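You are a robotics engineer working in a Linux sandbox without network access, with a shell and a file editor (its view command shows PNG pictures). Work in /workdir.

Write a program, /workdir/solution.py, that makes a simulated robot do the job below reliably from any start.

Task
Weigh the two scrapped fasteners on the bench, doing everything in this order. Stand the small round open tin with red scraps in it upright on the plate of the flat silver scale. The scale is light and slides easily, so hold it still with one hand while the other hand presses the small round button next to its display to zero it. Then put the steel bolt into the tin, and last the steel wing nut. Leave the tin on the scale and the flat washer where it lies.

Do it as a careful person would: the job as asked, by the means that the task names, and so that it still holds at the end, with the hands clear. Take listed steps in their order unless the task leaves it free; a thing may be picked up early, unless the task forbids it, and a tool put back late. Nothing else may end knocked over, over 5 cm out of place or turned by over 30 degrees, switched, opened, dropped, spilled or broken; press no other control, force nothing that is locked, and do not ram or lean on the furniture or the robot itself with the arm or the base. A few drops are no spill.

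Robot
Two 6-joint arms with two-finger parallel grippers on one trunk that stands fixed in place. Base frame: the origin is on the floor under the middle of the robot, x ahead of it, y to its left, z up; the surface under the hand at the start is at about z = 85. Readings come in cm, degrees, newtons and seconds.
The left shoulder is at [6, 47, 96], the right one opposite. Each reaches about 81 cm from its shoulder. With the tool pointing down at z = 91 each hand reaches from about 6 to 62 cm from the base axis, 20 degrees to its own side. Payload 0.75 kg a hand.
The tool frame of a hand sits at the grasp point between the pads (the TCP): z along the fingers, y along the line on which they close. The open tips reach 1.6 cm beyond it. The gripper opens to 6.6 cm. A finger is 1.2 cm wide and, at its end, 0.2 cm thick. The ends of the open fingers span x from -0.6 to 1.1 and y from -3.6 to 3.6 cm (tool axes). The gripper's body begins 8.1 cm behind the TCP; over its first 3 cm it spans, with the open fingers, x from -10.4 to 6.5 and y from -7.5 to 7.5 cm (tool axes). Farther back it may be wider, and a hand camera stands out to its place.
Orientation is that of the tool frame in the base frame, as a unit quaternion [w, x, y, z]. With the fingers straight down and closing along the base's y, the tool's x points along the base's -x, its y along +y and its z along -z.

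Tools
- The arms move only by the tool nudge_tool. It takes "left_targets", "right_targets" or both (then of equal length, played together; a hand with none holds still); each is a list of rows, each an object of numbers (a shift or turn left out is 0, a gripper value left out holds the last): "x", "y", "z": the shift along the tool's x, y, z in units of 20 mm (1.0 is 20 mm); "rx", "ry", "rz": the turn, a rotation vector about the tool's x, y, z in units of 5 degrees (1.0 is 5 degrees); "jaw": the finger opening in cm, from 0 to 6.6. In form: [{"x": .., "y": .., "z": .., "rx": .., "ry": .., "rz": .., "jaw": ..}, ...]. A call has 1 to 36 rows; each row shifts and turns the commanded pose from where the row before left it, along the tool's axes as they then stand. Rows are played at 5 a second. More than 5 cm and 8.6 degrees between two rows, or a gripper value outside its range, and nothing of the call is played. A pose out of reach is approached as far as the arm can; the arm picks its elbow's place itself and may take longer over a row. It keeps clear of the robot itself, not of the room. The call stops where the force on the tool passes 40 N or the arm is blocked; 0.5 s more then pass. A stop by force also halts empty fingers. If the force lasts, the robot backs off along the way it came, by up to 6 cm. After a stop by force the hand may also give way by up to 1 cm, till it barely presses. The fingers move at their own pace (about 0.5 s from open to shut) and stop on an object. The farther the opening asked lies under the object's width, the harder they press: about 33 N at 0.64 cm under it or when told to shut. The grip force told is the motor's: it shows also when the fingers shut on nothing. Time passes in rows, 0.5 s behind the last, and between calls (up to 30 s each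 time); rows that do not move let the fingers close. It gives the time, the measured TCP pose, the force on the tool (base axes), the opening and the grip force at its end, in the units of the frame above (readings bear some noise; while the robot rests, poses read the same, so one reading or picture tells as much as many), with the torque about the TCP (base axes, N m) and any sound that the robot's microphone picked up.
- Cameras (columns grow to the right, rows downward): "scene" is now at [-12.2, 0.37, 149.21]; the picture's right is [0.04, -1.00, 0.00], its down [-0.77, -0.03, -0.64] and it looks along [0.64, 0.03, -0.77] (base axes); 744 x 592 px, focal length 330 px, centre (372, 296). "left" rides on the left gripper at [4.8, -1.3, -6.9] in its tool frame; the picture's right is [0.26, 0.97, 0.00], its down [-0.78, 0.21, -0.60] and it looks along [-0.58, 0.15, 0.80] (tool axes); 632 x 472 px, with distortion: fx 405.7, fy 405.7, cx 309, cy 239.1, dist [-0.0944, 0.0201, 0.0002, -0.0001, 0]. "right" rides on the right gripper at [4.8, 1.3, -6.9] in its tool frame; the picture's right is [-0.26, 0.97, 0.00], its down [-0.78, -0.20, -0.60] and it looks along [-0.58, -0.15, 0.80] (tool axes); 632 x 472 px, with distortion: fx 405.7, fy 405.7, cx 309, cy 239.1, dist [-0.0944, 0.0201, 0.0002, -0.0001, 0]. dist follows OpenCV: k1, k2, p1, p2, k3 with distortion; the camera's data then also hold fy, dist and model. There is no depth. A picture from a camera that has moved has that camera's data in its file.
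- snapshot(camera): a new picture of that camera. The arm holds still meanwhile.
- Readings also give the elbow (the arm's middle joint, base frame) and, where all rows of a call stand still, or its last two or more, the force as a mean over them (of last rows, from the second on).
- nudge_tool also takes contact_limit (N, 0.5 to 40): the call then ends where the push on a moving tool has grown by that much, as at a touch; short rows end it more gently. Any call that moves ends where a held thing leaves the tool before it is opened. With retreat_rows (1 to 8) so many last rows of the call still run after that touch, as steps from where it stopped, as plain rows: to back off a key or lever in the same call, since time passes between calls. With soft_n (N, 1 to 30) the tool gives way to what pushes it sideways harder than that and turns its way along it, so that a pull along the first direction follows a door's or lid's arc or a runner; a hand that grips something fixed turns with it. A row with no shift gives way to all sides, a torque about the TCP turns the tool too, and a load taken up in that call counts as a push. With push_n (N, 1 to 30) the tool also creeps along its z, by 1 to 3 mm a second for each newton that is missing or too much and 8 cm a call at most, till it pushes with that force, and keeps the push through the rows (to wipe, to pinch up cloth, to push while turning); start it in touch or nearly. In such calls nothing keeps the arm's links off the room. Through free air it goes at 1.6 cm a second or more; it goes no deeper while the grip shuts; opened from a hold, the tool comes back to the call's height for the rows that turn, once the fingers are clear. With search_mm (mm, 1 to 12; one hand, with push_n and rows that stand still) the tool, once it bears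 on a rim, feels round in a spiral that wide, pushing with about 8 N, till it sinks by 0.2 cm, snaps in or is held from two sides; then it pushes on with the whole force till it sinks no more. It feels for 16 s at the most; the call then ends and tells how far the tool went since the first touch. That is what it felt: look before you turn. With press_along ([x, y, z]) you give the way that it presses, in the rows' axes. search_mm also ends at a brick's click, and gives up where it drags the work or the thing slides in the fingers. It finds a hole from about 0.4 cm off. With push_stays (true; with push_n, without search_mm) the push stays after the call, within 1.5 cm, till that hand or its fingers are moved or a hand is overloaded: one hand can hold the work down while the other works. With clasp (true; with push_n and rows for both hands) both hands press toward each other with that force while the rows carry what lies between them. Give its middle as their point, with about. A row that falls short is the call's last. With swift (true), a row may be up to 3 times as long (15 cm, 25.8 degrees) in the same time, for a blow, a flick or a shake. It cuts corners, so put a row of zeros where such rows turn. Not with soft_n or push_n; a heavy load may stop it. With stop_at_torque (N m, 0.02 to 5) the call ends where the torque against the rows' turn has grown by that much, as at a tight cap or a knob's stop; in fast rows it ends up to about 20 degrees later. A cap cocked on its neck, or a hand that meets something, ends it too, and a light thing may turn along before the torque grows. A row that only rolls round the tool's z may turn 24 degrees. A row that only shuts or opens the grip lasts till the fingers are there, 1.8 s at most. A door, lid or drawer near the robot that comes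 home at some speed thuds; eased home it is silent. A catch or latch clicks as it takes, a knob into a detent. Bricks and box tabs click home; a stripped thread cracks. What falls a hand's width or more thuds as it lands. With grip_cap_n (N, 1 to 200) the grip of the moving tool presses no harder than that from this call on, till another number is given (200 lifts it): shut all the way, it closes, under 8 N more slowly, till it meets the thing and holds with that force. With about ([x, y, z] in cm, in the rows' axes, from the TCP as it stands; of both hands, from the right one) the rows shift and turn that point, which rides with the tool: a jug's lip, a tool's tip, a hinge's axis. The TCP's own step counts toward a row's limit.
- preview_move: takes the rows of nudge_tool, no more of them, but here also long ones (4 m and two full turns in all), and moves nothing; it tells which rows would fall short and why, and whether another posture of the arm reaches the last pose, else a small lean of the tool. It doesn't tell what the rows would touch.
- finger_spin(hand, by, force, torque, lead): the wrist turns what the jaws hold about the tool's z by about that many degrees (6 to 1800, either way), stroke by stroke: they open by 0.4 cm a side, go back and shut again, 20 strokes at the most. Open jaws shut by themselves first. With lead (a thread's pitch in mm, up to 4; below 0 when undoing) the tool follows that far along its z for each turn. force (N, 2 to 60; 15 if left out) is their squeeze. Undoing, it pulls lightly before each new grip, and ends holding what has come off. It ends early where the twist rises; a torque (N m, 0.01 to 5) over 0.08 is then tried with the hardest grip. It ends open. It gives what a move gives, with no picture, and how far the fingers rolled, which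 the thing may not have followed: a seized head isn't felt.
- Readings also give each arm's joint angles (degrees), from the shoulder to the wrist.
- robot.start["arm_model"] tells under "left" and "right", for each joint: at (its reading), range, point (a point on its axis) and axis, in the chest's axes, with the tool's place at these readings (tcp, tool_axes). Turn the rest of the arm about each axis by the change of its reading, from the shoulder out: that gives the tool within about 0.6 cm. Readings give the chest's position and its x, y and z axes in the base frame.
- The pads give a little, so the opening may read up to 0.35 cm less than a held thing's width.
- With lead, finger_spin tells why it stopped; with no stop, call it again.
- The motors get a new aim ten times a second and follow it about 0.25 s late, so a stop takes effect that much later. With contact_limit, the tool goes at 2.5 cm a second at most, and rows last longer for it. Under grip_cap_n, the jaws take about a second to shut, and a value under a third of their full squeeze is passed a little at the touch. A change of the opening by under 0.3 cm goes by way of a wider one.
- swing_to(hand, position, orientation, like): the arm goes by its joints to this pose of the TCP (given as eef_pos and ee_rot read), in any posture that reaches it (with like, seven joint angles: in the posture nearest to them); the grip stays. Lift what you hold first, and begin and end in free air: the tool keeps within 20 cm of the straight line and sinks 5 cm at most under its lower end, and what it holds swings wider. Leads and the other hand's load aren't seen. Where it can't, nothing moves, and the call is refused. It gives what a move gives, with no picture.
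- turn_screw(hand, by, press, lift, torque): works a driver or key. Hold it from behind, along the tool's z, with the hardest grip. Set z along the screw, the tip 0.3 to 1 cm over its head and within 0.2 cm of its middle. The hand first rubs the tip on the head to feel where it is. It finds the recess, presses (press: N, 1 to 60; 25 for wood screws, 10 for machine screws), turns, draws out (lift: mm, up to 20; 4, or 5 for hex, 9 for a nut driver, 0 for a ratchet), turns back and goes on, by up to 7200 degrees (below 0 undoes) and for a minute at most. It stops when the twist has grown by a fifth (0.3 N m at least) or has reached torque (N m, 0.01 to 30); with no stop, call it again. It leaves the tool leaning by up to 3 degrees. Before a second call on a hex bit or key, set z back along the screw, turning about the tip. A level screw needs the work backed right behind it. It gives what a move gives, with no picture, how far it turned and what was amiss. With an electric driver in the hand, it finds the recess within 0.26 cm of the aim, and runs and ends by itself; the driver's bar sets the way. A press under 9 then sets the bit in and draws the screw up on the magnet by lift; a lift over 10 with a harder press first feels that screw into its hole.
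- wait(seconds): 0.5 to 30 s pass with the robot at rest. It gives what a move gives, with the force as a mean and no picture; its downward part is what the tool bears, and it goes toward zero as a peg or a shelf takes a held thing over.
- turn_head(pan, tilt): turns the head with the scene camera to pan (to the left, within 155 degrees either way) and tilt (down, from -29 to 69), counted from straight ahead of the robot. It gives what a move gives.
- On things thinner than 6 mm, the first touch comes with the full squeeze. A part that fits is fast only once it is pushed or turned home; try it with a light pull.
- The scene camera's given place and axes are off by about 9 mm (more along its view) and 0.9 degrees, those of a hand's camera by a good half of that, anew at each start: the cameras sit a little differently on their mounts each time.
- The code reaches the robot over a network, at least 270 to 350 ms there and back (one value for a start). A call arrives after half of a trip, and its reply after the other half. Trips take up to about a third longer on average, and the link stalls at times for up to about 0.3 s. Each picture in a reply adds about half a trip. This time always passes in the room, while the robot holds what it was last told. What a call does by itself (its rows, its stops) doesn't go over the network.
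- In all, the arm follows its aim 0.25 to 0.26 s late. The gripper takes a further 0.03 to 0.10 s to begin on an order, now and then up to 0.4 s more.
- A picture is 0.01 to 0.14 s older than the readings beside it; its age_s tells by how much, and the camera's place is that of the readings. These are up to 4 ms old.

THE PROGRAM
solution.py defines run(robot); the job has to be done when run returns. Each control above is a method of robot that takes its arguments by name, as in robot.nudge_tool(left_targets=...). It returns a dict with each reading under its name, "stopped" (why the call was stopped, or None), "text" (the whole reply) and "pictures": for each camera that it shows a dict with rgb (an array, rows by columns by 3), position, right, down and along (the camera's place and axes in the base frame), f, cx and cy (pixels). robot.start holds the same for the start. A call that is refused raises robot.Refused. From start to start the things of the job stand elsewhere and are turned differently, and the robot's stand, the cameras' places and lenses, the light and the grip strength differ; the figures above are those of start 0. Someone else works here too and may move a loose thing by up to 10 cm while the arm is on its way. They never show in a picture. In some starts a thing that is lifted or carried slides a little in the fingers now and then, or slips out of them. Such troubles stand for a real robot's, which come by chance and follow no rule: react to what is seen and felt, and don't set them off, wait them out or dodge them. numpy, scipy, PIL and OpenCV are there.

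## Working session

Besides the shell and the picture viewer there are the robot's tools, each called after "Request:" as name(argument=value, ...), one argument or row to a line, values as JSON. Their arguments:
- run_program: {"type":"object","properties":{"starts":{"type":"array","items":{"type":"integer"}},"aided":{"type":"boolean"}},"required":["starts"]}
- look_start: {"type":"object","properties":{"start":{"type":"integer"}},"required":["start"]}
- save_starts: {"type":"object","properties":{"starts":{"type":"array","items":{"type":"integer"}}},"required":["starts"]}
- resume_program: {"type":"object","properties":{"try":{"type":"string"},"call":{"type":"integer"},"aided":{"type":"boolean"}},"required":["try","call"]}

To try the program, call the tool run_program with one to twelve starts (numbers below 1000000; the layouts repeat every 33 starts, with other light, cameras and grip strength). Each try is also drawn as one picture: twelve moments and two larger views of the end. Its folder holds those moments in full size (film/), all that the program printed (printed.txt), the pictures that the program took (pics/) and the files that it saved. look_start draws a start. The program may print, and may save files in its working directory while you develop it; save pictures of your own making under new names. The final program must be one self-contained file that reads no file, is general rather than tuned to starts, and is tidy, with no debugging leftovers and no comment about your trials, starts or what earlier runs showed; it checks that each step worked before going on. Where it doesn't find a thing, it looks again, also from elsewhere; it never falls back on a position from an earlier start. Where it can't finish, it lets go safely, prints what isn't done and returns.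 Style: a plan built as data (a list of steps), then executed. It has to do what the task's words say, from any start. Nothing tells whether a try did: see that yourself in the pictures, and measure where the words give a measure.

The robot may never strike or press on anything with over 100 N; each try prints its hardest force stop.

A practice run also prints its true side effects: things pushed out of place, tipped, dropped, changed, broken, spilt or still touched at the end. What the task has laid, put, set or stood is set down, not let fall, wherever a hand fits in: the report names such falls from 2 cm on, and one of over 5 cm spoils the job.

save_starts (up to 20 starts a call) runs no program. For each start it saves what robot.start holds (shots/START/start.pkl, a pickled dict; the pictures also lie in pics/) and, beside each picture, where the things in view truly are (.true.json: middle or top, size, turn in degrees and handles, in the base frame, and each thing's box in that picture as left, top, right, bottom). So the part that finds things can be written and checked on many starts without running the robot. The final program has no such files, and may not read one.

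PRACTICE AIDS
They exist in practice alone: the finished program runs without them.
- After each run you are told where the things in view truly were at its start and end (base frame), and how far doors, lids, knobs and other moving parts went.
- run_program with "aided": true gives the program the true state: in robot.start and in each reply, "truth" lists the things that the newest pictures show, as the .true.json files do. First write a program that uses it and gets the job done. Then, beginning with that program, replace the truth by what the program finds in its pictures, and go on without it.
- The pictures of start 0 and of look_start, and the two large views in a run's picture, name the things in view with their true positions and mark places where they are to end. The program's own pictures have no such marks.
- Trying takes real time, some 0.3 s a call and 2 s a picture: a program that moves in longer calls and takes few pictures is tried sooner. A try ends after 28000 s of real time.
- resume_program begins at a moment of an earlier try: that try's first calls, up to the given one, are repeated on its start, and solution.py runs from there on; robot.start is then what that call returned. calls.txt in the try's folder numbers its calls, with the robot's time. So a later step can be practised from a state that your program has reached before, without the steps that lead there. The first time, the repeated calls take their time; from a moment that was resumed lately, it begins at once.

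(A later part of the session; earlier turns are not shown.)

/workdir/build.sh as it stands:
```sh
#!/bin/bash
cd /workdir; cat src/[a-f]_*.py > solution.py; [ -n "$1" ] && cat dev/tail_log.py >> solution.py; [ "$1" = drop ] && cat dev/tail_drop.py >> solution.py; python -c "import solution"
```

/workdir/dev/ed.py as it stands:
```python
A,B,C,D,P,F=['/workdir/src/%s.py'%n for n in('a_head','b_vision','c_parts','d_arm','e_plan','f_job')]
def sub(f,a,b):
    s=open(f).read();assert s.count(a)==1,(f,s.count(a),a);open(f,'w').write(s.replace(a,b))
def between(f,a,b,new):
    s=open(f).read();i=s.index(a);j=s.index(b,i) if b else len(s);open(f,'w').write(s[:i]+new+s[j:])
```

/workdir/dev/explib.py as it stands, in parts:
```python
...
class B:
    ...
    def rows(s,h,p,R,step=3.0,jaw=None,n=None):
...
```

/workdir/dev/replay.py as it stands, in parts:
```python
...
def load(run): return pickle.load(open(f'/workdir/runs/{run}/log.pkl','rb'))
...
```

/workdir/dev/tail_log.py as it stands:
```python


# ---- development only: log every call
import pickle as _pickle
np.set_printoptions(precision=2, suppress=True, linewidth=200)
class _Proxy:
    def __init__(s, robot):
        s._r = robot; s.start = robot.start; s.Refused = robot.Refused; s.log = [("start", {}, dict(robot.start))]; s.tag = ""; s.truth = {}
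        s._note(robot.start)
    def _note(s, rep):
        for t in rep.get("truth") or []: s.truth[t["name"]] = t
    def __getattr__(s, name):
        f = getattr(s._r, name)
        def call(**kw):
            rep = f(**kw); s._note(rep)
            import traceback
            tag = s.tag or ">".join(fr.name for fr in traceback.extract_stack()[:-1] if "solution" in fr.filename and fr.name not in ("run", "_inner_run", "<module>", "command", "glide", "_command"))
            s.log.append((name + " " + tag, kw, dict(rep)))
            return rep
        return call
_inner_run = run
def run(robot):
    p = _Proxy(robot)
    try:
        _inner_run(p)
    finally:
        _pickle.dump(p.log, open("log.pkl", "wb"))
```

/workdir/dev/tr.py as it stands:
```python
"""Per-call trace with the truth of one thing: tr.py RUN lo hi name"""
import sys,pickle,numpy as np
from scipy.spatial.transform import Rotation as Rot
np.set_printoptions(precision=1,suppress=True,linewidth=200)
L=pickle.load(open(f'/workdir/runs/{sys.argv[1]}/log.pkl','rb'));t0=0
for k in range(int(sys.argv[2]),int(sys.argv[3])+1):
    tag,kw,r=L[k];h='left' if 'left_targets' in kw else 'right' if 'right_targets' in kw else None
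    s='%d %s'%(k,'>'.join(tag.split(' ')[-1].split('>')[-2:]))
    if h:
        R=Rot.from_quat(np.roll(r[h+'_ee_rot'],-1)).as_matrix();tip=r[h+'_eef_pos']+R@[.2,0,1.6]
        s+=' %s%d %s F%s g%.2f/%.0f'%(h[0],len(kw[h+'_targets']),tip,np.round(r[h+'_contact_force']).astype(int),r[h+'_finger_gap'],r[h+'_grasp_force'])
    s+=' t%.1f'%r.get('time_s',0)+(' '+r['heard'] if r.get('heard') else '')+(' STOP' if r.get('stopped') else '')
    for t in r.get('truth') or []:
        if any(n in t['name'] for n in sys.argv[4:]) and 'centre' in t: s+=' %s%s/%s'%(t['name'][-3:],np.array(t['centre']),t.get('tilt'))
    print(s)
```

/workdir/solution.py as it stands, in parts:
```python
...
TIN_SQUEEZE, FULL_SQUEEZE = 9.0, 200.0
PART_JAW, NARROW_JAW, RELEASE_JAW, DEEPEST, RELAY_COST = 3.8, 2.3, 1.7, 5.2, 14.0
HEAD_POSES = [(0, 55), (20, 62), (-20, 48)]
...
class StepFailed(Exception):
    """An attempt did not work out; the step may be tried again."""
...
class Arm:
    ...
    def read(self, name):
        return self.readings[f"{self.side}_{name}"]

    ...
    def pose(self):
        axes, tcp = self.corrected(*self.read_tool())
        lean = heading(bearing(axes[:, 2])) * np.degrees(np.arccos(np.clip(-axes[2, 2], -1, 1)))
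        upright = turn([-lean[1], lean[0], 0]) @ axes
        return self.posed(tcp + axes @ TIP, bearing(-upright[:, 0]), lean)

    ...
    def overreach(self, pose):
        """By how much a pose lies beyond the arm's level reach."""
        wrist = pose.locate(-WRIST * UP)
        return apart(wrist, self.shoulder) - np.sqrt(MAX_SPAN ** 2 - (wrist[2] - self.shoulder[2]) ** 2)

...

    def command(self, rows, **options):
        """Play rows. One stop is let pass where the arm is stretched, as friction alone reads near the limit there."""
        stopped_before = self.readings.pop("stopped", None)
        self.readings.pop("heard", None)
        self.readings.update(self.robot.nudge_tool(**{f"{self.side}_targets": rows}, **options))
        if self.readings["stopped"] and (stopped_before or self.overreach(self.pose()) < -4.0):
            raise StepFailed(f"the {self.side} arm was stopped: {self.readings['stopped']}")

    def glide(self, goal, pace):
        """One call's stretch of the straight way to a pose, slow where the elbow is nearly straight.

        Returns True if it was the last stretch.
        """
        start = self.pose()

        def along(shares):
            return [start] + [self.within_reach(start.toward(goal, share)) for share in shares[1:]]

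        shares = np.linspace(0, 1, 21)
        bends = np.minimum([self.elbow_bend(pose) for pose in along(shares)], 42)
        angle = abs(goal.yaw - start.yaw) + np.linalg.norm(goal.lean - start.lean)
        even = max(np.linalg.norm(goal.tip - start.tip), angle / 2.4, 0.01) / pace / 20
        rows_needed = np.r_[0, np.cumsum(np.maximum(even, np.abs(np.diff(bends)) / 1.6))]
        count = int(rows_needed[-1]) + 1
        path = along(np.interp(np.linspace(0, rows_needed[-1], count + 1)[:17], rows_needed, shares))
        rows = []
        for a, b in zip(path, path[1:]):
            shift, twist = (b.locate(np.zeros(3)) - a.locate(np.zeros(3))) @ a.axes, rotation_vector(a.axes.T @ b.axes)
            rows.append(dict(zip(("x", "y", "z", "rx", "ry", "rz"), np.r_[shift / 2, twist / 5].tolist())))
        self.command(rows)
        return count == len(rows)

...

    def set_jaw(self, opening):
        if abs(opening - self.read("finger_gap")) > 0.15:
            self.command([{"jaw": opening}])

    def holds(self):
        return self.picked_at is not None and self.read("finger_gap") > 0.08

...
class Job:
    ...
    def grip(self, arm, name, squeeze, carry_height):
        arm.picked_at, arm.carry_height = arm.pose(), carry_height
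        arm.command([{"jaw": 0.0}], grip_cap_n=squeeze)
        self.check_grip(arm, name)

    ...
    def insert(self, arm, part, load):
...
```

Request:
run_program(
  starts=[268,271,277,283,285,286],
  aided=true,
)

```text
start 268: the program ran to its end; ended at 400 s after 229 calls; force stops 0; side effects: none; picture: runs/028_start268/film.png
truly, at the start (base frame, cm): scrap tin middle [38.4, 36.2, 88.5], turned 108.0 degrees; check scale pan top [37.9, 14.5, 86.8], turned -82.0 degrees; check scale middle [36.1, 14.2, 85.9], turned -82.0 degrees; check scale tare button middle [28.4, 7.5, 86.9], slid to -0.0 (shut 0.0, open 0.2); bolt middle [36.4, -22.1, 85.9], turned -82.0 degrees; wing nut middle [35.7, -14.7, 86.0], turned 43.0 degrees; washer middle [27.0, 31.3, 85.1], turned -90.0 degrees; used post cap middle [36.3, 36.2, 86.0], turned 108.0 degrees; used post cap middle [38.4, 36.2, 86.0], turned 108.0 degrees; used post cap middle [40.5, 36.2, 86.0], turned 108.0 degrees; dark tray middle [61.5, 48.0, 87.5], turned -88.0 degrees
truly, at the end (base frame, cm): scrap tin middle [37.4, 13.1, 90.3], turned 111.0 degrees; check scale middle [36.1, 14.2, 85.9], turned -82.0 degrees; check scale tare button middle [28.4, 7.5, 86.9], slid to -0.0 (shut 0.0, open 0.2); bolt middle [37.3, 14.0, 89.0], turned -48.0 degrees; washer middle [27.0, 31.3, 85.1], turned -90.0 degrees; dark tray middle [61.5, 48.0, 87.5], turned -88.0 degrees
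truly, parts that move: check scale tare button slides from 0 (shut) to 2 (open) mm: -0 at the start, -0 to 2 on the way, -0 at the end; right bench drawer slides from 0 (shut) to 380 (open) mm: 0 at the start, 0 to 0 on the way, 0 at the end; lane dial turns from -135 (shut) to 135 (open) degrees: -135 at the start, -135 to -135 on the way, -135 at the end
Done: stand the tin on the scale
Done: hold the scale and zero it
Done: put the bolt into the tin
Done: put the wing nut into the tin
Done: leave the tin on the scale with the hands clear

start 271: the program ran to its end; ended at 413 s after 239 calls; force stops 1, the hardest at 40 N; side effects: none; picture: runs/028_start271/film.png
truly, at the start (base frame, cm): scrap tin middle [32.8, 34.4, 88.5], turned 104.0 degrees; check scale pan top [51.2, 4.3, 86.8], turned -110.0 degrees; check scale middle [49.5, 4.9, 85.9], turned -110.0 degrees; check scale tare button middle [39.6, 2.6, 86.9], slid to -0.0 (shut 0.0, open 0.2); bolt middle [33.9, -19.4, 85.9], turned 165.0 degrees; wing nut middle [44.3, -25.6, 86.0], turned -36.0 degrees; washer middle [27.0, 23.3, 85.1], turned -90.0 degrees; used post cap middle [30.7, 34.5, 86.0], turned 104.0 degrees; used post cap middle [32.8, 34.4, 86.0], turned 104.0 degrees; used post cap middle [34.9, 34.3, 86.0], turned 104.0 degrees; right bench drawer middle [37.9, 5.0, 71.9], slid to 0.0 (shut 0.0, open 38.0)
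truly, at the end (base frame, cm): scrap tin middle [50.2, 4.4, 90.3], turned 53.0 degrees; check scale middle [49.5, 4.9, 85.9], turned -110.0 degrees; check scale tare button middle [39.6, 2.6, 86.9], slid to -0.0 (shut 0.0, open 0.2); bolt middle [49.8, 3.6, 88.6], turned -125.0 degrees; wing nut middle [51.4, 3.4, 89.3], turned -57.0 degrees; washer middle [27.0, 23.3, 85.1], turned -90.0 degrees; dark tray middle [61.5, 48.0, 87.5], turned -89.0 degrees
truly, parts that move: check scale tare button slides from 0 (shut) to 2 (open) mm: -0 at the start, -0 to 2 on the way, -0 at the end; right bench drawer slides from 0 (shut) to 380 (open) mm: 0 at the start, 0 to 0 on the way, 0 at the end; power switch of the date coder turns from 8 (shut) to -8 (open) degrees: 8 at the start, 8 to 8 on the way, 8 at the end; lane dial turns from -135 (shut) to 135 (open) degrees: -135 at the start, -135 to -135 on the way, -135 at the end; direction dial turns from -40 (shut) to 40 (open) degrees: 40 at the start, 40 to 40 on the way, 40 at the end; START key slides from 0 (shut) to 5 (open) mm: -0 at the start, -0 to -0 on the way, -0 at the end; STOP key slides from 0 (shut) to 5 (open) mm: -0 at the start, -0 to -0 on the way, -0 at the end; lever of the date coder turns from 90 (shut) to 0 (open) degrees: 90 at the start, 90 to 90 on the way, 90 at the end
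Done: stand the tin on the scale
Done: hold the scale and zero it
Trying to put the bolt into the tin: the right arm was stopped: stopped in row 1 (right hand): the force on the tool passed its limit at 40 N (the readings are from after the stop); the commanded pose is now the measured one
Done: put the bolt into the tin
Trying to put the wing nut into the tin: the wing nut isn't where it was seen
Done: put the wing nut into the tin
Done: leave the tin on the scale with the hands clear

start 277: the program ran to its end; ended at 273 s after 145 calls; force stops 0; side effects: none; picture: runs/028_start277/film.png
truly, at the start (base frame, cm): scrap tin middle [28.4, 37.1, 88.5], turned 174.0 degrees; check scale pan top [38.6, 2.3, 86.8], turned -80.0 degrees; check scale middle [36.8, 2.0, 85.9], turned -80.0 degrees; check scale tare button middle [29.3, -4.9, 86.9], slid to -0.0 (shut 0.0, open 0.2); bolt middle [22.9, -16.9, 85.9], turned -30.0 degrees; wing nut middle [50.8, -21.9, 86.0], turned 14.0 degrees; washer middle [27.0, 20.7, 85.1], turned -90.0 degrees; used post cap middle [27.6, 35.2, 86.0], turned 174.0 degrees; used post cap middle [28.4, 37.1, 86.0], turned 174.0 degrees; used post cap middle [29.2, 39.0, 86.0], turned 174.0 degrees; right bench drawer middle [37.9, 10.0, 71.9], slid to 0.0 (shut 0.0, open 38.0)
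truly, at the end (base frame, cm): scrap tin middle [38.0, 1.0, 90.3], turned 176.0 degrees; check scale middle [36.8, 2.0, 85.9], turned -80.0 degrees; check scale tare button middle [29.3, -4.9, 86.9], slid to -0.0 (shut 0.0, open 0.2); bolt middle [38.4, 1.6, 88.9], turned -133.0 degrees; wing nut middle [40.3, 0.7, 87.8], turned 82.0 degrees; washer middle [27.0, 20.7, 85.1], turned -90.0 degrees; dark tray middle [61.5, 53.0, 87.5], turned -88.0 degrees
truly, parts that move: check scale tare button slides from 0 (shut) to 2 (open) mm: -0 at the start, -0 to 2 on the way, -0 at the end; right bench drawer slides from 0 (shut) to 380 (open) mm: 0 at the start, 0 to 0 on the way, 0 at the end; lane dial turns from -135 (shut) to 135 (open) degrees: -135 at the start, -135 to -135 on the way, -135 at the end; direction dial turns from -40 (shut) to 40 (open) degrees: 40 at the start, 40 to 40 on the way, 40 at the end; START key slides from 0 (shut) to 5 (open) mm: -0 at the start, -0 to -0 on the way, -0 at the end; STOP key slides from 0 (shut) to 5 (open) mm: -0 at the start, -0 to -0 on the way, -0 at the end; main switch of the conveyor turns from -40 (shut) to 40 (open) degrees: -40 at the start, -40 to -40 on the way, -40 at the end; clamp dial turns from -40 (shut) to 40 (open) degrees: -40 at the start, -40 to -40 on the way, -40 at the end
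Done: stand the tin on the scale
Done: hold the scale and zero it
Done: put the bolt into the tin
Done: put the wing nut into the tin
Done: leave the tin on the scale with the hands clear

start 283: the program ran to its end; ended at 281 s after 153 calls; force stops 0; side effects: none; picture: runs/028_start283/film.png
truly, at the start (base frame, cm): scrap tin middle [25.5, 16.4, 88.5], turned -38.0 degrees; check scale pan top [51.3, -3.5, 86.8], turned -71.0 degrees; check scale middle [49.6, -4.1, 85.9], turned -71.0 degrees; check scale tare button middle [43.2, -12.1, 86.9], slid to -0.0 (shut 0.0, open 0.2); bolt middle [46.4, -35.2, 85.9], turned -158.0 degrees; wing nut middle [35.6, -29.4, 86.0], turned -177.0 degrees; washer middle [27.0, 8.3, 85.1], turned -90.0 degrees; used post cap middle [23.8, 15.2, 86.0], turned -38.0 degrees; used post cap middle [25.5, 16.4, 86.0], turned -38.0 degrees; used post cap middle [27.2, 17.6, 86.0], turned -38.0 degrees; right bench drawer middle [37.9, 5.0, 71.9], slid to 0.0 (shut 0.0, open 38.0)
truly, at the end (base frame, cm): scrap tin middle [50.0, -2.6, 90.3], turned -54.0 degrees; check scale middle [49.6, -4.1, 85.9], turned -71.0 degrees; check scale tare button middle [43.2, -12.1, 86.9], slid to -0.0 (shut 0.0, open 0.2); dark tray middle [61.5, 48.0, 87.5], turned -89.0 degrees
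truly, parts that move: check scale tare button slides from 0 (shut) to 2 (open) mm: -0 at the start, -0 to 2 on the way, -0 at the end; right bench drawer slides from 0 (shut) to 380 (open) mm: 0 at the start, 0 to 0 on the way, 0 at the end; lane dial turns from -135 (shut) to 135 (open) degrees: -135 at the start, -135 to -135 on the way, -135 at the end; power switch of the date coder turns from 8 (shut) to -8 (open) degrees: 8 at the start, 8 to 8 on the way, 8 at the end; direction dial turns from -40 (shut) to 40 (open) degrees: 40 at the start, 40 to 40 on the way, 40 at the end; START key slides from 0 (shut) to 5 (open) mm: -0 at the start, -0 to -0 on the way, -0 at the end; STOP key slides from 0 (shut) to 5 (open) mm: -0 at the start, -0 to -0 on the way, -0 at the end; main switch of the conveyor turns from -40 (shut) to 40 (open) degrees: -40 at the start, -40 to -40 on the way, -40 at the end
Done: stand the tin on the scale
Done: hold the scale and zero it
Done: put the bolt into the tin
Done: put the wing nut into the tin
Done: leave the tin on the scale with the hands clear

start 285: the program ran to its end; ended at 273 s after 148 calls; force stops 0; side effects: none; picture: runs/028_start285/film.png
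truly, at the start (base frame, cm): scrap tin middle [35.7, 26.1, 88.5], turned 112.0 degrees; check scale pan top [36.2, 8.7, 86.8], turned -94.0 degrees; check scale middle [34.4, 8.8, 85.9], turned -94.0 degrees; check scale tare button middle [25.4, 3.9, 86.9], slid to -0.0 (shut 0.0, open 0.2); bolt middle [33.3, -17.5, 85.9], turned -71.0 degrees; wing nut middle [51.8, -18.4, 86.0], turned -103.0 degrees; used post cap middle [33.6, 25.9, 86.0], turned 112.0 degrees; washer middle [27.0, 25.2, 85.1], turned -90.0 degrees; used post cap middle [35.7, 26.1, 86.0], turned 112.0 degrees; used post cap middle [37.8, 26.3, 86.0], turned 112.0 degrees; right bench drawer middle [37.9, 5.0, 71.9], slid to 0.0 (shut 0.0, open 38.0)
truly, at the end (base frame, cm): scrap tin middle [35.4, 6.7, 90.3], turned 109.0 degrees; check scale middle [34.4, 8.8, 85.9], turned -94.0 degrees; check scale tare button middle [25.4, 3.9, 86.9], slid to -0.0 (shut 0.0, open 0.2); bolt middle [36.8, 6.3, 87.8], turned -96.0 degrees; washer middle [27.0, 25.2, 85.1], turned -90.0 degrees; dark tray middle [61.5, 48.0, 87.5], turned -89.0 degrees
truly, parts that move: check scale tare button slides from 0 (shut) to 2 (open) mm: -0 at the start, -0 to 2 on the way, -0 at the end; right bench drawer slides from 0 (shut) to 380 (open) mm: 0 at the start, 0 to 0 on the way, 0 at the end; lane dial turns from -135 (shut) to 135 (open) degrees: -135 at the start, -135 to -135 on the way, -135 at the end; direction dial turns from -40 (shut) to 40 (open) degrees: 40 at the start, 40 to 40 on the way, 40 at the end; START key slides from 0 (shut) to 5 (open) mm: -0 at the start, -0 to -0 on the way, -0 at the end; clamp dial turns from -40 (shut) to 40 (open) degrees: -40 at the start, -40 to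 -40 on the way, -40 at the end; STOP key slides from 0 (shut) to 5 (open) mm: -0 at the start, -0 to -0 on the way, -0 at the end; power switch of the date coder turns from 8 (shut) to -8 (open) degrees: 8 at the start, 8 to 8 on the way, 8 at the end
Done: stand the tin on the scale
Done: hold the scale and zero it
Done: put the bolt into the tin
Done: put the wing nut into the tin
Done: leave the tin on the scale with the hands clear

start 286: the program ran to its end; ended at 414 s after 229 calls; force stops 0; side effects: none; picture: runs/028_start286/film.png
truly, at the start (base frame, cm): scrap tin middle [35.9, 45.8, 88.5], turned 152.0 degrees; check scale pan top [39.4, 16.4, 86.8], turned -65.0 degrees; check scale middle [37.8, 15.6, 85.9], turned -65.0 degrees; check scale tare button middle [32.4, 6.9, 86.9], slid to -0.0 (shut 0.0, open 0.2); bolt middle [22.3, -15.2, 85.9], turned -150.0 degrees; wing nut middle [35.7, -12.0, 86.0], turned 63.0 degrees; washer middle [27.0, 34.3, 85.1], turned -90.0 degrees; used post cap middle [34.4, 44.3, 86.0], turned 152.0 degrees; used post cap middle [35.9, 45.8, 86.0], turned 152.0 degrees; used post cap middle [37.4, 47.3, 86.0], turned 152.0 degrees
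truly, at the end (base frame, cm): scrap tin middle [38.5, 15.5, 90.3], turned 152.0 degrees; check scale middle [37.8, 15.6, 85.9], turned -65.0 degrees; check scale tare button middle [32.4, 6.9, 86.9], slid to -0.0 (shut 0.0, open 0.2); bolt middle [38.0, 16.2, 89.1], turned -41.0 degrees; wing nut middle [36.8, 15.2, 89.4], turned -129.0 degrees; washer middle [27.0, 34.3, 85.1], turned -90.0 degrees; used post cap middle [39.9, 17.1, 87.8], turned 151.0 degrees; used post cap middle [38.7, 15.4, 87.8], turned 151.0 degrees; dark tray middle [61.5, 53.0, 87.5], turned -88.0 degrees
truly, parts that move: check scale tare button slides from 0 (shut) to 2 (open) mm: -0 at the start, -0 to 2 on the way, -0 at the end; right bench drawer slides from 0 (shut) to 380 (open) mm: 0 at the start, 0 to 0 on the way, 0 at the end; lane dial turns from -135 (shut) to 135 (open) degrees: -135 at the start, -135 to -135 on the way, -135 at the end
Done: stand the tin on the scale
Done: hold the scale and zero it
Done: put the bolt into the tin
Done: put the wing nut into the tin
Done: leave the tin on the scale with the hands clear
```

```bash
cd /workdir && python dev/audit.py runs/028_*
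```

```text
start268 18:gripl 0.28 z88.3 L5 | 28:down z90.0 L6 | 64:click | 96:gripr 0.86 z85.0 L1 | 106:down z85.0 L1 | 134:gripl 0.85 z84.9 L2 | 149:in z88.4 L2 | 172:gripr 1.19 z85.0 L1 | 182:down z85.0 L1 | 205:gripl 1.19 z84.9 L2 | 220:in z89.1 L3 | 221:g nut->[35.8 11.4 88.3] | END olt:IN nut:IN
start271 18:gripl 0.27 z88.0 L5 | 27:down z89.8 L4 | 61:click | 96:STOP[pick_up>grip 40N] | 96:gripr 0.86 z85.2 L3 | 104:down z86.3 L3 | 104:bolt->[ 33.3 -21.   85.8] | 125:gripr 0.86 z85.1 L3 | 140:in z91.7 L32 | 158:g nut->[ 43.1 -21.1  86. ] | 180:gripr 1.17 z85.1 L3 | 190:down z85.4 L4 | 217:gripl 1.17 z85.1 L1 | 231:in z89.7 L19 | END olt:IN nut:IN
start277 19:gripl 0.40 z88.3 L6 | 28:down z89.8 L6 | 60:click | 89:gripr 0.82 z85.0 L2 | 101:in z88.8 L8 | 123:gripr 1.16 z85.0 L2 | 136:in z89.3 L9 | 136:g nut->[39.4  2.1 89.9] | 137:g nut->[40.3  0.7 87.8] | END olt:IN nut:IN
start283 20:gripl 0.40 z88.7 L25 | 30:down z89.9 L24 | 64:click | 94:gripr 0.82 z85.0 L1 | 108:in z89.4 L18 | 130:gripr 1.18 z85.0 L1 | 145:in z90.0 L22 | 145:g nut->[50.2 -0.6 89. ] | END olt:IN nut:IN
start285 18:gripl 0.26 z88.3 L3 | 28:down z90.1 L3 | 60:click | 88:gripr 0.84 z84.9 L2 | 100:in z89.4 L17 | 100:bolt->[36.6  6.8 88.6] | 123:gripr 1.15 z85.0 L1 | 139:in z88.7 L17 | END olt:IN nut:IN
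start286 17:gripl 0.34 z88.2 L2 | 27:down z89.8 L2 | 62:click | 94:gripr 0.84 z85.0 L0 | 104:down z85.0 L1 | 129:gripl 0.84 z85.2 L2 | 144:in z88.5 L2 | 170:gripr 1.15 z85.0 L0 | 180:down z85.1 L1 | 205:gripl 1.15 z85.2 L2 | 221:in z88.5 L2 | 221:g nut->[37.  15.9 89.9] | END olt:IN nut:IN
```

```bash
cd /workdir && python dev/tr.py 028_start271 90 105 bolt | cut -c1-110; python dev/tr.py 028_start271 121 126 bolt | cut -c1-110; python - <<'E'
import pickle,glob,numpy as np
np.set_printoptions(precision=1,suppress=True,linewidth=200)
R=[]
for f in sorted(glob.glob('runs/*/log.pkl')):
    run=f.split('/')[1]
    if not(run[:3] in('012','013','014','020') or run[:3]>='026'): continue
    L=pickle.load(open(f,'rb'))
    for k,(tag,kw,r) in enumerate(L):
        if 'pick_up>grip' in tag:
            h='left' if 'left_targets' in kw else 'right'
            R.append((np.linalg.norm(r[h+'_contact_force']),run,k,np.array(L[k-1][2][h+'_contact_force']),np.array(r[h+'_contact_force']),bool(r['stopped'])))
R.sort(key=lambda x:-x[0]);print(len(R),np.percentile([x[0] for x in R],[50,90,97]))
for x in R[:6]: print(*x[1:])
print([x[1:3] for x in R if x[5]])
E
```

```text
90 sight_part>look t0.0 olt[ 33.9 -19.4  85.9]/0
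91 land>move r2 [ 33.6 -19.1  87.4] F[3 2 6] g3.78/0 t169.3 olt[ 33.9 -19.4  85.9]/0
92 land>move r1 [ 33.3 -19.1  87.1] F[4 2 6] g3.78/0 t170.4 olt[ 33.9 -19.4  85.9]/0
93 land>lower r2 [ 33.3 -19.1  85.8] F[4 2 7] g3.78/0 t171.6 olt[ 33.9 -19.4  85.9]/0
94 land>touch_down r6 [ 33.3 -19.   85.2] F[ 3  1 15] g3.82/1 t173.6 olt[ 33.9 -19.4  85.9]/0
95 land>touch_down r6 [ 33.3 -19.   85.2] F[ 2 -1  9] g3.82/0 t175.7 olt[ 33.9 -19.4  85.9]/0
96 pick_up>grip r1 [ 33.2 -19.2  85.2] F[1 2 1] g0.86/34 t176.8 STOP olt[ 33.9 -19.6  85.9]/1
97 land>move r2 [ 33.1 -19.5  86.2] F[-1 -2 -9] g0.94/0 t178.0 olt[ 33.7 -19.9  85.9]/0
98 land>move r1 [ 33.3 -19.1  87.4] F[-1 -1 -9] g0.94/0 t179.0 olt[ 33.7 -19.9  85.9]/0
99 land>lower r2 [ 33.7 -18.6  87.3] F[7 6 3] g0.94/0 t180.2 olt[ 33.7 -19.9  85.9]/0
100 land>lower r2 [ 33.4 -18.8  86.4] F[3 1 9] g0.94/0 t181.4 olt[ 33.7 -19.9  85.9]/0
101 land>lower r1 [ 33.4 -18.8  86.3] F[ 1  0 13] g0.94/0 t182.4 olt[ 33.7 -19.9  85.9]/0
102 land>touch_down r6 [ 33.3 -18.9  86.3] F[ 0 -2  8] g0.94/0 t184.5 olt[ 33.6 -19.9  85.9]/0
103 land>touch_down r6 [ 33.3 -18.9  86.3] F[-3 -4  7] g0.94/0 t186.5 olt[ 33.6 -20.   85.9]/0
104 let_go>set_jaw r1 [ 33.2 -19.   86.3] F[-4 -5  7] g3.43/0 t187.7 olt[ 33.3 -21.   85.8]/60
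105 set_down>move r3 [ 32.7 -19.6  88.5] F[-3  0 -8] g3.43/0 t189.2 olt[ 33.3 -21.   85.8]/60
121 land>move r1 [ 33.2 -20.7  87.2] F[2 2 7] g3.78/0 t213.6 olt[ 33.3 -21.   85.8]/60
122 land>lower r2 [ 33.3 -20.6  85.6] F[4 4 6] g3.78/0 t214.8 olt[ 33.3 -21.   85.8]/60
123 land>touch_down r6 [ 33.3 -20.5  85.2] F[ 3  3 15] g3.82/1 t216.9 olt[ 33.3 -21.   85.8]/60
124 land>touch_down r6 [ 33.3 -20.5  85.2] F[ 2  3 12] g3.82/0 t218.9 olt[ 33.3 -21.   85.8]/60
125 pick_up>grip r1 [ 33.3 -20.8  85.1] F[-2 -4 13] g0.86/33 t220.1 olt[ 33.2 -21.2  85.8]/62
126 pick_up>move r2 [ 32.7 -21.2  86.4] F[ -1  -2 -10] g0.86/33 t221.3 olt[ 32.7 -21.6  87.1]/60
118 [10.6 16.6 19.3]
014_start195 134 [-0.3 -1.   9.9] [ 10.8 -18.8  15.9] False
020_start242 140 [ 1.1 -4.   9.4] [-9.8 18.4  1.2] False
026_start254 164 [ 1.  -1.1  8.2] [ 12.  -12.   11.9] False
028_start277 89 [ 0.6  2.7 15.2] [-4.2 -7.2 17.7] False
026_start251 150 [-3.  -1.5  9.1] [-12.8 -13.8   3.4] False
013_start175 124 [1.4 0.3 8.4] [14.3  4.8 11.6] False
[('014_start197', 91), ('028_start271', 96)]
```

```bash
cd /workdir && python - <<'E'
import sys;sys.path.insert(0,'dev')
from ed import *
between(D,'    def command(self, rows','    def glide','''    def command(self, rows, forgiving=False, **options):
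        """Play rows. One stop is let pass if `forgiving`, or at full stretch, where friction reads near the limit."""
        stopped_before = self.readings.pop("stopped", None)
        self.readings.pop("heard", None)
        self.readings.update(self.robot.nudge_tool(**{f"{self.side}_targets": rows}, **options))
        forgiving = forgiving or self.overreach(self.pose()) > -4.0
        if self.readings["stopped"] and (stopped_before or not forgiving):
            raise StepFailed(f"the {self.side} arm was stopped: {self.readings['stopped']}")

''')
between(D,'    def set_jaw(self','    def holds','''    def set_jaw(self, opening, **options):
        """Open or shut the fingers, a second time if a knock has halted them."""
        if abs(opening - self.read("finger_gap")) > 0.15:
            self.command([{"jaw": opening}], forgiving=True, **options)
            if self.readings["stopped"]:
                self.command([{"jaw": opening}], **options)

''')
sub(F,'arm.command([{"jaw": 0.0}], grip_cap_n=squeeze)','arm.set_jaw(0.0, grip_cap_n=squeeze)')
sub(A,'5.2, 14.0','5.2, 11.0')
E
./build.sh; awk 'length>120' solution.py; ./build.sh dev
```

```text
(no output)
```

Request:
run_program(
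  starts=[288,289,291,292,294,295,296,314],
  aided=true,
)

```text
start 288: the program ran to its end; ended at 354 s after 189 calls; force stops 0; side effects: none; picture: runs/029_start288/film.png
truly, at the start (base frame, cm): scrap tin middle [30.9, 51.1, 88.5], turned 118.0 degrees; check scale pan top [44.8, 15.6, 86.8], turned -90.0 degrees; check scale middle [43.0, 15.6, 85.9], turned -90.0 degrees; check scale tare button middle [34.4, 10.1, 86.9], slid to -0.0 (shut 0.0, open 0.2); bolt middle [30.0, -0.5, 85.9], turned -112.0 degrees; wing nut middle [40.0, -1.9, 86.0], turned 38.0 degrees; washer middle [27.0, 34.6, 85.1], turned -90.0 degrees; used post cap middle [28.9, 50.7, 86.0], turned 118.0 degrees; used post cap middle [30.9, 51.1, 86.0], turned 118.0 degrees; used post cap middle [32.9, 51.5, 86.0], turned 118.0 degrees
truly, at the end (base frame, cm): scrap tin middle [43.9, 13.4, 90.3], turned 115.0 degrees; check scale middle [43.0, 15.6, 85.9], turned -90.0 degrees; check scale tare button middle [34.4, 10.1, 86.9], slid to -0.0 (shut 0.0, open 0.2); bolt middle [43.8, 14.1, 89.1], turned -38.0 degrees; washer middle [27.0, 34.6, 85.1], turned -90.0 degrees; dark tray middle [61.5, 48.0, 87.5], turned -88.0 degrees
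truly, parts that move: check scale tare button slides from 0 (shut) to 2 (open) mm: -0 at the start, -0 to 2 on the way, -0 at the end; right bench drawer slides from 0 (shut) to 380 (open) mm: 0 at the start, 0 to 0 on the way, 0 at the end; power switch of the date coder turns from 8 (shut) to -8 (open) degrees: 8 at the start, 8 to 8 on the way, 8 at the end
Done: stand the tin on the scale
Done: hold the scale and zero it
Done: put the bolt into the tin
Done: put the wing nut into the tin
Done: leave the tin on the scale with the hands clear

start 289: the program ran to its end; ended at 463 s after 240 calls; force stops 0; side effects: none; picture: runs/029_start289/film.png
truly, at the start (base frame, cm): scrap tin middle [32.2, 34.4, 88.5], turned -147.0 degrees; check scale pan top [56.4, 8.6, 86.8], turned -67.0 degrees; check scale middle [54.7, 7.9, 85.9], turned -67.0 degrees; check scale tare button middle [49.0, -0.6, 86.9], slid to -0.0 (shut 0.0, open 0.2); bolt middle [27.7, -9.4, 85.9], turned 116.0 degrees; wing nut middle [42.8, -10.3, 86.0], turned 179.0 degrees; washer middle [27.0, 21.8, 85.1], turned -90.0 degrees; used post cap middle [32.8, 32.4, 86.0], turned -147.0 degrees; used post cap middle [32.2, 34.4, 86.0], turned -147.0 degrees; used post cap middle [31.6, 36.4, 86.0], turned -147.0 degrees; right bench drawer middle [37.9, 10.0, 71.9], slid to 0.0 (shut 0.0, open 38.0)
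truly, at the end (base frame, cm): scrap tin middle [54.7, 7.8, 90.3], turned -165.0 degrees; check scale middle [54.7, 7.9, 85.9], turned -67.0 degrees; check scale tare button middle [49.0, -0.6, 86.9], slid to -0.0 (shut 0.0, open 0.2); bolt middle [54.5, 8.2, 88.9], turned 163.0 degrees; wing nut middle [56.2, 6.7, 88.4], turned 159.0 degrees; washer middle [27.0, 21.8, 85.1], turned -90.0 degrees; dark tray middle [61.5, 53.0, 87.5], turned -89.0 degrees
truly, parts that move: check scale tare button slides from 0 (shut) to 2 (open) mm: -0 at the start, -0 to 2 on the way, -0 at the end; right bench drawer slides from 0 (shut) to 380 (open) mm: 0 at the start, 0 to 0 on the way, 0 at the end; power switch of the date coder turns from 8 (shut) to -8 (open) degrees: 8 at the start, 8 to 8 on the way, 8 at the end; lane dial turns from -135 (shut) to 135 (open) degrees: -135 at the start, -135 to -135 on the way, -135 at the end; direction dial turns from -40 (shut) to 40 (open) degrees: 40 at the start, 40 to 40 on the way, 40 at the end; clamp dial turns from -40 (shut) to 40 (open) degrees: -40 at the start, -40 to -40 on the way, -40 at the end; lever of the date coder turns from 90 (shut) to 0 (open) degrees: 90 at the start, 90 to 90 on the way, 90 at the end
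Done: stand the tin on the scale
Done: hold the scale and zero it
Trying to put the bolt into the tin: the bolt isn't where it was seen
Trying to put the bolt into the tin: the right arm was stopped: stopped in row 2 (right hand): the held thing left the tool; the commanded pose is now the measured one
Done: put the bolt into the tin
Done: put the wing nut into the tin
Done: leave the tin on the scale with the hands clear

start 291: the program ran to its end; ended at 297 s after 163 calls; force stops 0; side effects: none; picture: runs/029_start291/film.png
truly, at the start (base frame, cm): scrap tin middle [30.9, 18.8, 88.5], turned -62.0 degrees; check scale pan top [49.8, -7.6, 86.8], turned -76.0 degrees; check scale middle [48.1, -8.0, 85.9], turned -76.0 degrees; check scale tare button middle [41.1, -15.4, 86.9], slid to -0.0 (shut 0.0, open 0.2); bolt middle [23.6, -20.8, 85.9], turned 9.0 degrees; wing nut middle [56.7, -29.5, 86.0], turned -135.0 degrees; washer middle [27.0, 7.7, 85.1], turned -90.0 degrees; used post cap middle [28.8, 18.4, 86.0], turned -62.0 degrees; used post cap middle [30.9, 18.8, 86.0], turned -62.0 degrees; used post cap middle [33.0, 19.2, 86.0], turned -62.0 degrees; right bench drawer middle [37.9, 0.0, 71.9], slid to 0.0 (shut 0.0, open 38.0)
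truly, at the end (base frame, cm): scrap tin middle [48.6, -6.2, 90.3], turned -68.0 degrees; check scale middle [48.1, -8.0, 85.9], turned -76.0 degrees; check scale tare button middle [41.1, -15.4, 86.9], slid to -0.0 (shut 0.0, open 0.2); wing nut middle [51.1, -6.9, 88.1], turned -113.0 degrees; dark tray middle [61.5, 43.0, 87.5], turned -88.0 degrees; sample battery middle [55.3, 76.4, 89.6], turned -88.0 degrees
truly, parts that move: check scale tare button slides from 0 (shut) to 2 (open) mm: -0 at the start, -0 to 2 on the way, -0 at the end; right bench drawer slides from 0 (shut) to 380 (open) mm: 0 at the start, 0 to 0 on the way, 0 at the end; lane dial turns from -135 (shut) to 135 (open) degrees: -135 at the start, -135 to -135 on the way, -135 at the end; power switch of the date coder turns from 8 (shut) to -8 (open) degrees: 8 at the start, 8 to 8 on the way, 8 at the end; direction dial turns from -40 (shut) to 40 (open) degrees: 40 at the start, 40 to 40 on the way, 40 at the end; START key slides from 0 (shut) to 5 (open) mm: -0 at the start, -0 to -0 on the way, -0 at the end; STOP key slides from 0 (shut) to 5 (open) mm: -0 at the start, -0 to -0 on the way, -0 at the end; clamp dial turns from -40 (shut) to 40 (open) degrees: -40 at the start, -40 to -40 on the way, -40 at the end
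Done: stand the tin on the scale
Done: hold the scale and zero it
Done: put the bolt into the tin
Done: put the wing nut into the tin
Done: leave the tin on the scale with the hands clear

start 292: the program ran to its end; ended at 294 s after 163 calls; force stops 0; side effects: none; picture: runs/029_start292/film.png
truly, at the start (base frame, cm): scrap tin middle [30.1, 34.9, 88.5], turned -34.0 degrees; check scale pan top [45.1, 3.5, 86.8], turned -109.0 degrees; check scale middle [43.4, 4.1, 85.9], turned -109.0 degrees; check scale tare button middle [33.5, 1.7, 86.9], slid to -0.0 (shut 0.0, open 0.2); bolt middle [37.1, -27.3, 85.9], turned 60.0 degrees; wing nut middle [57.5, -16.8, 86.0], turned 109.0 degrees; washer middle [32.0, 23.9, 85.1], turned -90.0 degrees; used post cap middle [30.1, 34.9, 86.0], turned -34.0 degrees; used post cap middle [31.7, 36.2, 86.0], turned -34.0 degrees; right bench drawer middle [42.9, 0.0, 71.9], slid to 0.0 (shut 0.0, open 38.0)
truly, at the end (base frame, cm): scrap tin middle [43.1, 2.3, 90.3], turned -46.0 degrees; check scale middle [43.4, 4.1, 85.9], turned -109.0 degrees; check scale tare button middle [33.5, 1.7, 86.9], slid to -0.0 (shut 0.0, open 0.2); washer middle [32.0, 23.9, 85.1], turned -90.0 degrees
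truly, parts that move: check scale tare button slides from 0 (shut) to 2 (open) mm: -0 at the start, -0 to 2 on the way, -0 at the end; right bench drawer slides from 0 (shut) to 380 (open) mm: 0 at the start, 0 to 0 on the way, 0 at the end; lane dial turns from -135 (shut) to 135 (open) degrees: -135 at the start, -135 to -135 on the way, -135 at the end; direction dial turns from -40 (shut) to 40 (open) degrees: 40 at the start, 40 to 40 on the way, 40 at the end; power switch of the date coder turns from 8 (shut) to -8 (open) degrees: 8 at the start, 8 to 8 on the way, 8 at the end; START key slides from 0 (shut) to 5 (open) mm: -0 at the start, -0 to -0 on the way, -0 at the end; clamp dial turns from -40 (shut) to 40 (open) degrees: -40 at the start, -40 to -40 on the way, -40 at the end; main switch of the conveyor turns from -40 (shut) to 40 (open) degrees: -40 at the start, -40 to -40 on the way, -40 at the end
Done: stand the tin on the scale
Done: hold the scale and zero it
Done: put the bolt into the tin
Done: put the wing nut into the tin
Done: leave the tin on the scale with the hands clear

start 294: the program ran to its end; ended at 467 s after 266 calls; force stops 0; side effects: none; picture: runs/029_start294/film.png
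truly, at the start (base frame, cm): scrap tin middle [42.5, 47.8, 88.5], turned 177.0 degrees; check scale pan top [47.4, 15.0, 86.8], turned -78.0 degrees; check scale middle [45.6, 14.6, 85.9], turned -78.0 degrees; check scale tare button middle [38.4, 7.4, 86.9], slid to -0.0 (shut 0.0, open 0.2); bolt middle [45.9, -20.3, 85.9], turned -25.0 degrees; wing nut middle [53.5, -14.0, 86.0], turned 115.0 degrees; washer middle [32.0, 31.9, 85.1], turned -90.0 degrees; used post cap middle [42.5, 47.8, 86.0], turned 177.0 degrees; used post cap middle [43.2, 49.8, 86.0], turned 177.0 degrees
truly, at the end (base frame, cm): scrap tin middle [46.0, 13.8, 90.3], turned -179.0 degrees; check scale pan top [47.4, 15.0, 86.8], turned -78.0 degrees; check scale middle [45.6, 14.6, 85.9], turned -78.0 degrees; check scale tare button middle [38.4, 7.4, 86.9], slid to -0.0 (shut 0.0, open 0.2); bolt middle [46.1, 14.7, 88.9], turned -40.0 degrees; washer middle [32.0, 31.9, 85.1], turned -90.0 degrees
truly, parts that move: check scale tare button slides from 0 (shut) to 2 (open) mm: -0 at the start, -0 to 2 on the way, -0 at the end; right bench drawer slides from 0 (shut) to 380 (open) mm: 0 at the start, 0 to 0 on the way, 0 at the end; lane dial turns from -135 (shut) to 135 (open) degrees: -135 at the start, -135 to -135 on the way, -135 at the end; direction dial turns from -40 (shut) to 40 (open) degrees: 40 at the start, 40 to 40 on the way, 40 at the end; START key slides from 0 (shut) to 5 (open) mm: -0 at the start, -0 to -0 on the way, -0 at the end; power switch of the date coder turns from 8 (shut) to -8 (open) degrees: 8 at the start, 8 to 8 on the way, 8 at the end; clamp dial turns from -40 (shut) to 40 (open) degrees: -40 at the start, -40 to -40 on the way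, -40 at the end
Done: stand the tin on the scale
Done: hold the scale and zero it
Trying to put the bolt into the tin: the bolt isn't where it was seen
Done: put the bolt into the tin
Done: put the wing nut into the tin
Done: leave the tin on the scale with the hands clear

start 295: the program ran to its end; ended at 330 s after 181 calls; force stops 0; side effects: none; picture: runs/029_start295/film.png
truly, at the start (base frame, cm): scrap tin middle [32.4, 23.7, 88.5], turned 122.0 degrees; check scale pan top [50.8, -6.0, 86.8], turned -76.0 degrees; check scale middle [49.1, -6.4, 85.9], turned -76.0 degrees; check scale tare button middle [42.1, -13.9, 86.9], slid to -0.0 (shut 0.0, open 0.2); bolt middle [28.4, -41.4, 85.9], turned 34.0 degrees; wing nut middle [49.2, -36.3, 86.0], turned -116.0 degrees; washer middle [27.0, 5.1, 85.1], turned -90.0 degrees; used post cap middle [32.4, 23.7, 86.0], turned 122.0 degrees; used post cap middle [34.4, 24.2, 86.0], turned 122.0 degrees; right bench drawer middle [37.9, 5.0, 71.9], slid to 0.0 (shut 0.0, open 38.0)
truly, at the end (base frame, cm): scrap tin middle [49.7, -5.8, 90.3], turned 132.0 degrees; check scale middle [49.1, -6.4, 85.9], turned -76.0 degrees; check scale tare button middle [42.2, -13.9, 86.9], slid to -0.0 (shut 0.0, open 0.2); dark tray middle [61.5, 48.0, 87.5], turned -89.0 degrees
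truly, parts that move: check scale tare button slides from 0 (shut) to 2 (open) mm: -0 at the start, -0 to 2 on the way, -0 at the end; right bench drawer slides from 0 (shut) to 380 (open) mm: 0 at the start, 0 to 0 on the way, 0 at the end; lane dial turns from -135 (shut) to 135 (open) degrees: -135 at the start, -135 to -135 on the way, -135 at the end; power switch of the date coder turns from 8 (shut) to -8 (open) degrees: 8 at the start, 8 to 8 on the way, 8 at the end; direction dial turns from -40 (shut) to 40 (open) degrees: 40 at the start, 40 to 40 on the way, 40 at the end; clamp dial turns from -40 (shut) to 40 (open) degrees: -40 at the start, -40 to -40 on the way, -40 at the end; START key slides from 0 (shut) to 5 (open) mm: -0 at the start, -0 to -0 on the way, -0 at the end; STOP key slides from 0 (shut) to 5 (open) mm: -0 at the start, -0 to -0 on the way, -0 at the end
Done: stand the tin on the scale
Done: hold the scale and zero it
Done: put the bolt into the tin
Done: put the wing nut into the tin
Done: leave the tin on the scale with the hands clear

start 296: the program ran to its end; ended at 261 s after 153 calls; force stops 1, the hardest at 40 N; side effects: none; picture: runs/029_start296/film.png
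truly, at the start (base frame, cm): scrap tin middle [27.3, 23.6, 88.5], turned -103.0 degrees; check scale pan top [37.6, -9.7, 86.8], turned -56.0 degrees; check scale middle [36.1, -10.7, 85.9], turned -56.0 degrees; check scale tare button middle [32.0, -20.1, 86.9], slid to -0.0 (shut 0.0, open 0.2); bolt middle [32.1, -34.3, 85.9], turned 169.0 degrees; wing nut middle [45.5, -38.0, 86.0], turned -45.0 degrees; washer middle [27.0, 7.9, 85.1], turned -90.0 degrees; used post cap middle [29.1, 22.6, 86.0], turned -103.0 degrees; used post cap middle [27.3, 23.6, 86.0], turned -103.0 degrees; used post cap middle [25.5, 24.6, 86.0], turned -103.0 degrees; right bench drawer middle [37.9, 10.0, 71.9], slid to 0.0 (shut 0.0, open 38.0)
truly, at the end (base frame, cm): scrap tin middle [37.0, -8.6, 90.3], turned -140.0 degrees; check scale middle [36.1, -10.7, 85.9], turned -56.0 degrees; check scale tare button middle [32.0, -20.1, 86.9], slid to -0.0 (shut 0.0, open 0.2); bolt middle [36.8, -9.0, 89.0], turned -131.0 degrees; wing nut middle [37.0, -8.9, 90.3], turned 49.0 degrees; dark tray middle [61.5, 53.0, 87.5], turned -88.0 degrees
truly, parts that move: check scale tare button slides from 0 (shut) to 2 (open) mm: -0 at the start, -0 to 2 on the way, -0 at the end; right bench drawer slides from 0 (shut) to 380 (open) mm: 0 at the start, 0 to 0 on the way, 0 at the end; lane dial turns from -135 (shut) to 135 (open) degrees: -135 at the start, -135 to -135 on the way, -135 at the end; START key slides from 0 (shut) to 5 (open) mm: -0 at the start, -0 to -0 on the way, -0 at the end; STOP key slides from 0 (shut) to 5 (open) mm: -0 at the start, -0 to -0 on the way, -0 at the end; direction dial turns from -40 (shut) to 40 (open) degrees: 40 at the start,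 40 to 40 on the way, 40 at the end; emergency stop slides from 0 (shut) to 8 (open) mm: 0 at the start, 0 to 0 on the way, 0 at the end; main switch of the conveyor turns from -40 (shut) to 40 (open) degrees: -40 at the start, -40 to -40 on the way, -40 at the end
Done: stand the tin on the scale
Done: hold the scale and zero it
Done: put the bolt into the tin
Done: put the wing nut into the tin
Done: leave the tin on the scale with the hands clear

start 314: the program ran to its end; ended at 532 s after 286 calls; force stops 16, the hardest at 40 N; side effects: none; picture: runs/029_start314/film.png
truly, at the start (base frame, cm): scrap tin middle [24.3, 23.2, 88.5], turned -176.0 degrees; check scale pan top [56.1, 0.3, 86.8], turned -98.0 degrees; check scale middle [54.3, 0.6, 85.9], turned -98.0 degrees; check scale tare button middle [45.0, -3.7, 86.9], slid to -0.0 (shut 0.0, open 0.2); bolt middle [27.7, -35.0, 85.9], turned 61.0 degrees; wing nut middle [38.1, -18.0, 86.0], turned 7.0 degrees; washer middle [27.0, 11.7, 85.1], turned -90.0 degrees; used post cap middle [23.8, 21.2, 86.0], turned -176.0 degrees; used post cap middle [24.3, 23.2, 86.0], turned -176.0 degrees; used post cap middle [24.8, 25.2, 86.0], turned -176.0 degrees; right bench drawer middle [37.9, 5.0, 71.9], slid to 0.0 (shut 0.0, open 38.0)
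truly, at the end (base frame, cm): scrap tin middle [55.0, 1.5, 90.3], turned -177.0 degrees; check scale middle [54.3, 0.6, 85.9], turned -98.0 degrees; check scale tare button middle [45.1, -3.7, 86.9], slid to -0.0 (shut 0.0, open 0.2); bolt middle [27.9, -34.9, 85.9], turned 59.0 degrees; wing nut middle [38.1, -18.0, 86.0], turned 7.0 degrees; dark tray middle [61.5, 48.0, 87.5], turned -89.0 degrees
truly, parts that move: check scale tare button slides from 0 (shut) to 2 (open) mm: -0 at the start, -0 to 2 on the way, -0 at the end; right bench drawer slides from 0 (shut) to 380 (open) mm: 0 at the start, 0 to 0 on the way, 0 at the end; power switch of the date coder turns from 8 (shut) to -8 (open) degrees: 8 at the start, 8 to 8 on the way, 8 at the end; lane dial turns from -135 (shut) to 135 (open) degrees: -135 at the start, -135 to -135 on the way, -135 at the end; direction dial turns from -40 (shut) to 40 (open) degrees: 40 at the start, 40 to 40 on the way, 40 at the end; lever of the date coder turns from 90 (shut) to 0 (open) degrees: 90 at the start, 90 to 90 on the way, 90 at the end; clamp dial turns from -40 (shut) to 40 (open) degrees: -40 at the start, -40 to -40 on the way, -40 at the end
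Done: stand the tin on the scale
Done: hold the scale and zero it
Trying to put the bolt into the tin: the right hand can't reach into the tin
Trying to put the bolt into the tin: the right hand can't reach into the tin
While backing off: the right arm was stopped: stopped in row 4 (right hand): the force on the tool passed its limit at 40 N (the readings are from after the stop); the commanded pose is now the measured one
Trying to put the bolt into the tin: the right hand can't reach into the tin
While backing off: the right arm was stopped: stopped in row 5 (right hand): the force on the tool passed its limit at 40 N (the readings are from after the stop); the commanded pose is now the measured one
Trying to put the bolt into the tin: the right hand can't reach into the tin
Trying to put the bolt into the tin: the right hand can't reach into the tin
While backing off: the right arm was stopped: stopped in row 4 (right hand): the force on the tool passed its limit at 40 N (the readings are from after the stop); the commanded pose is now the measured one
Not done: put the bolt into the tin; put the wing nut into the tin; leave the tin on the scale with the hands clear
```

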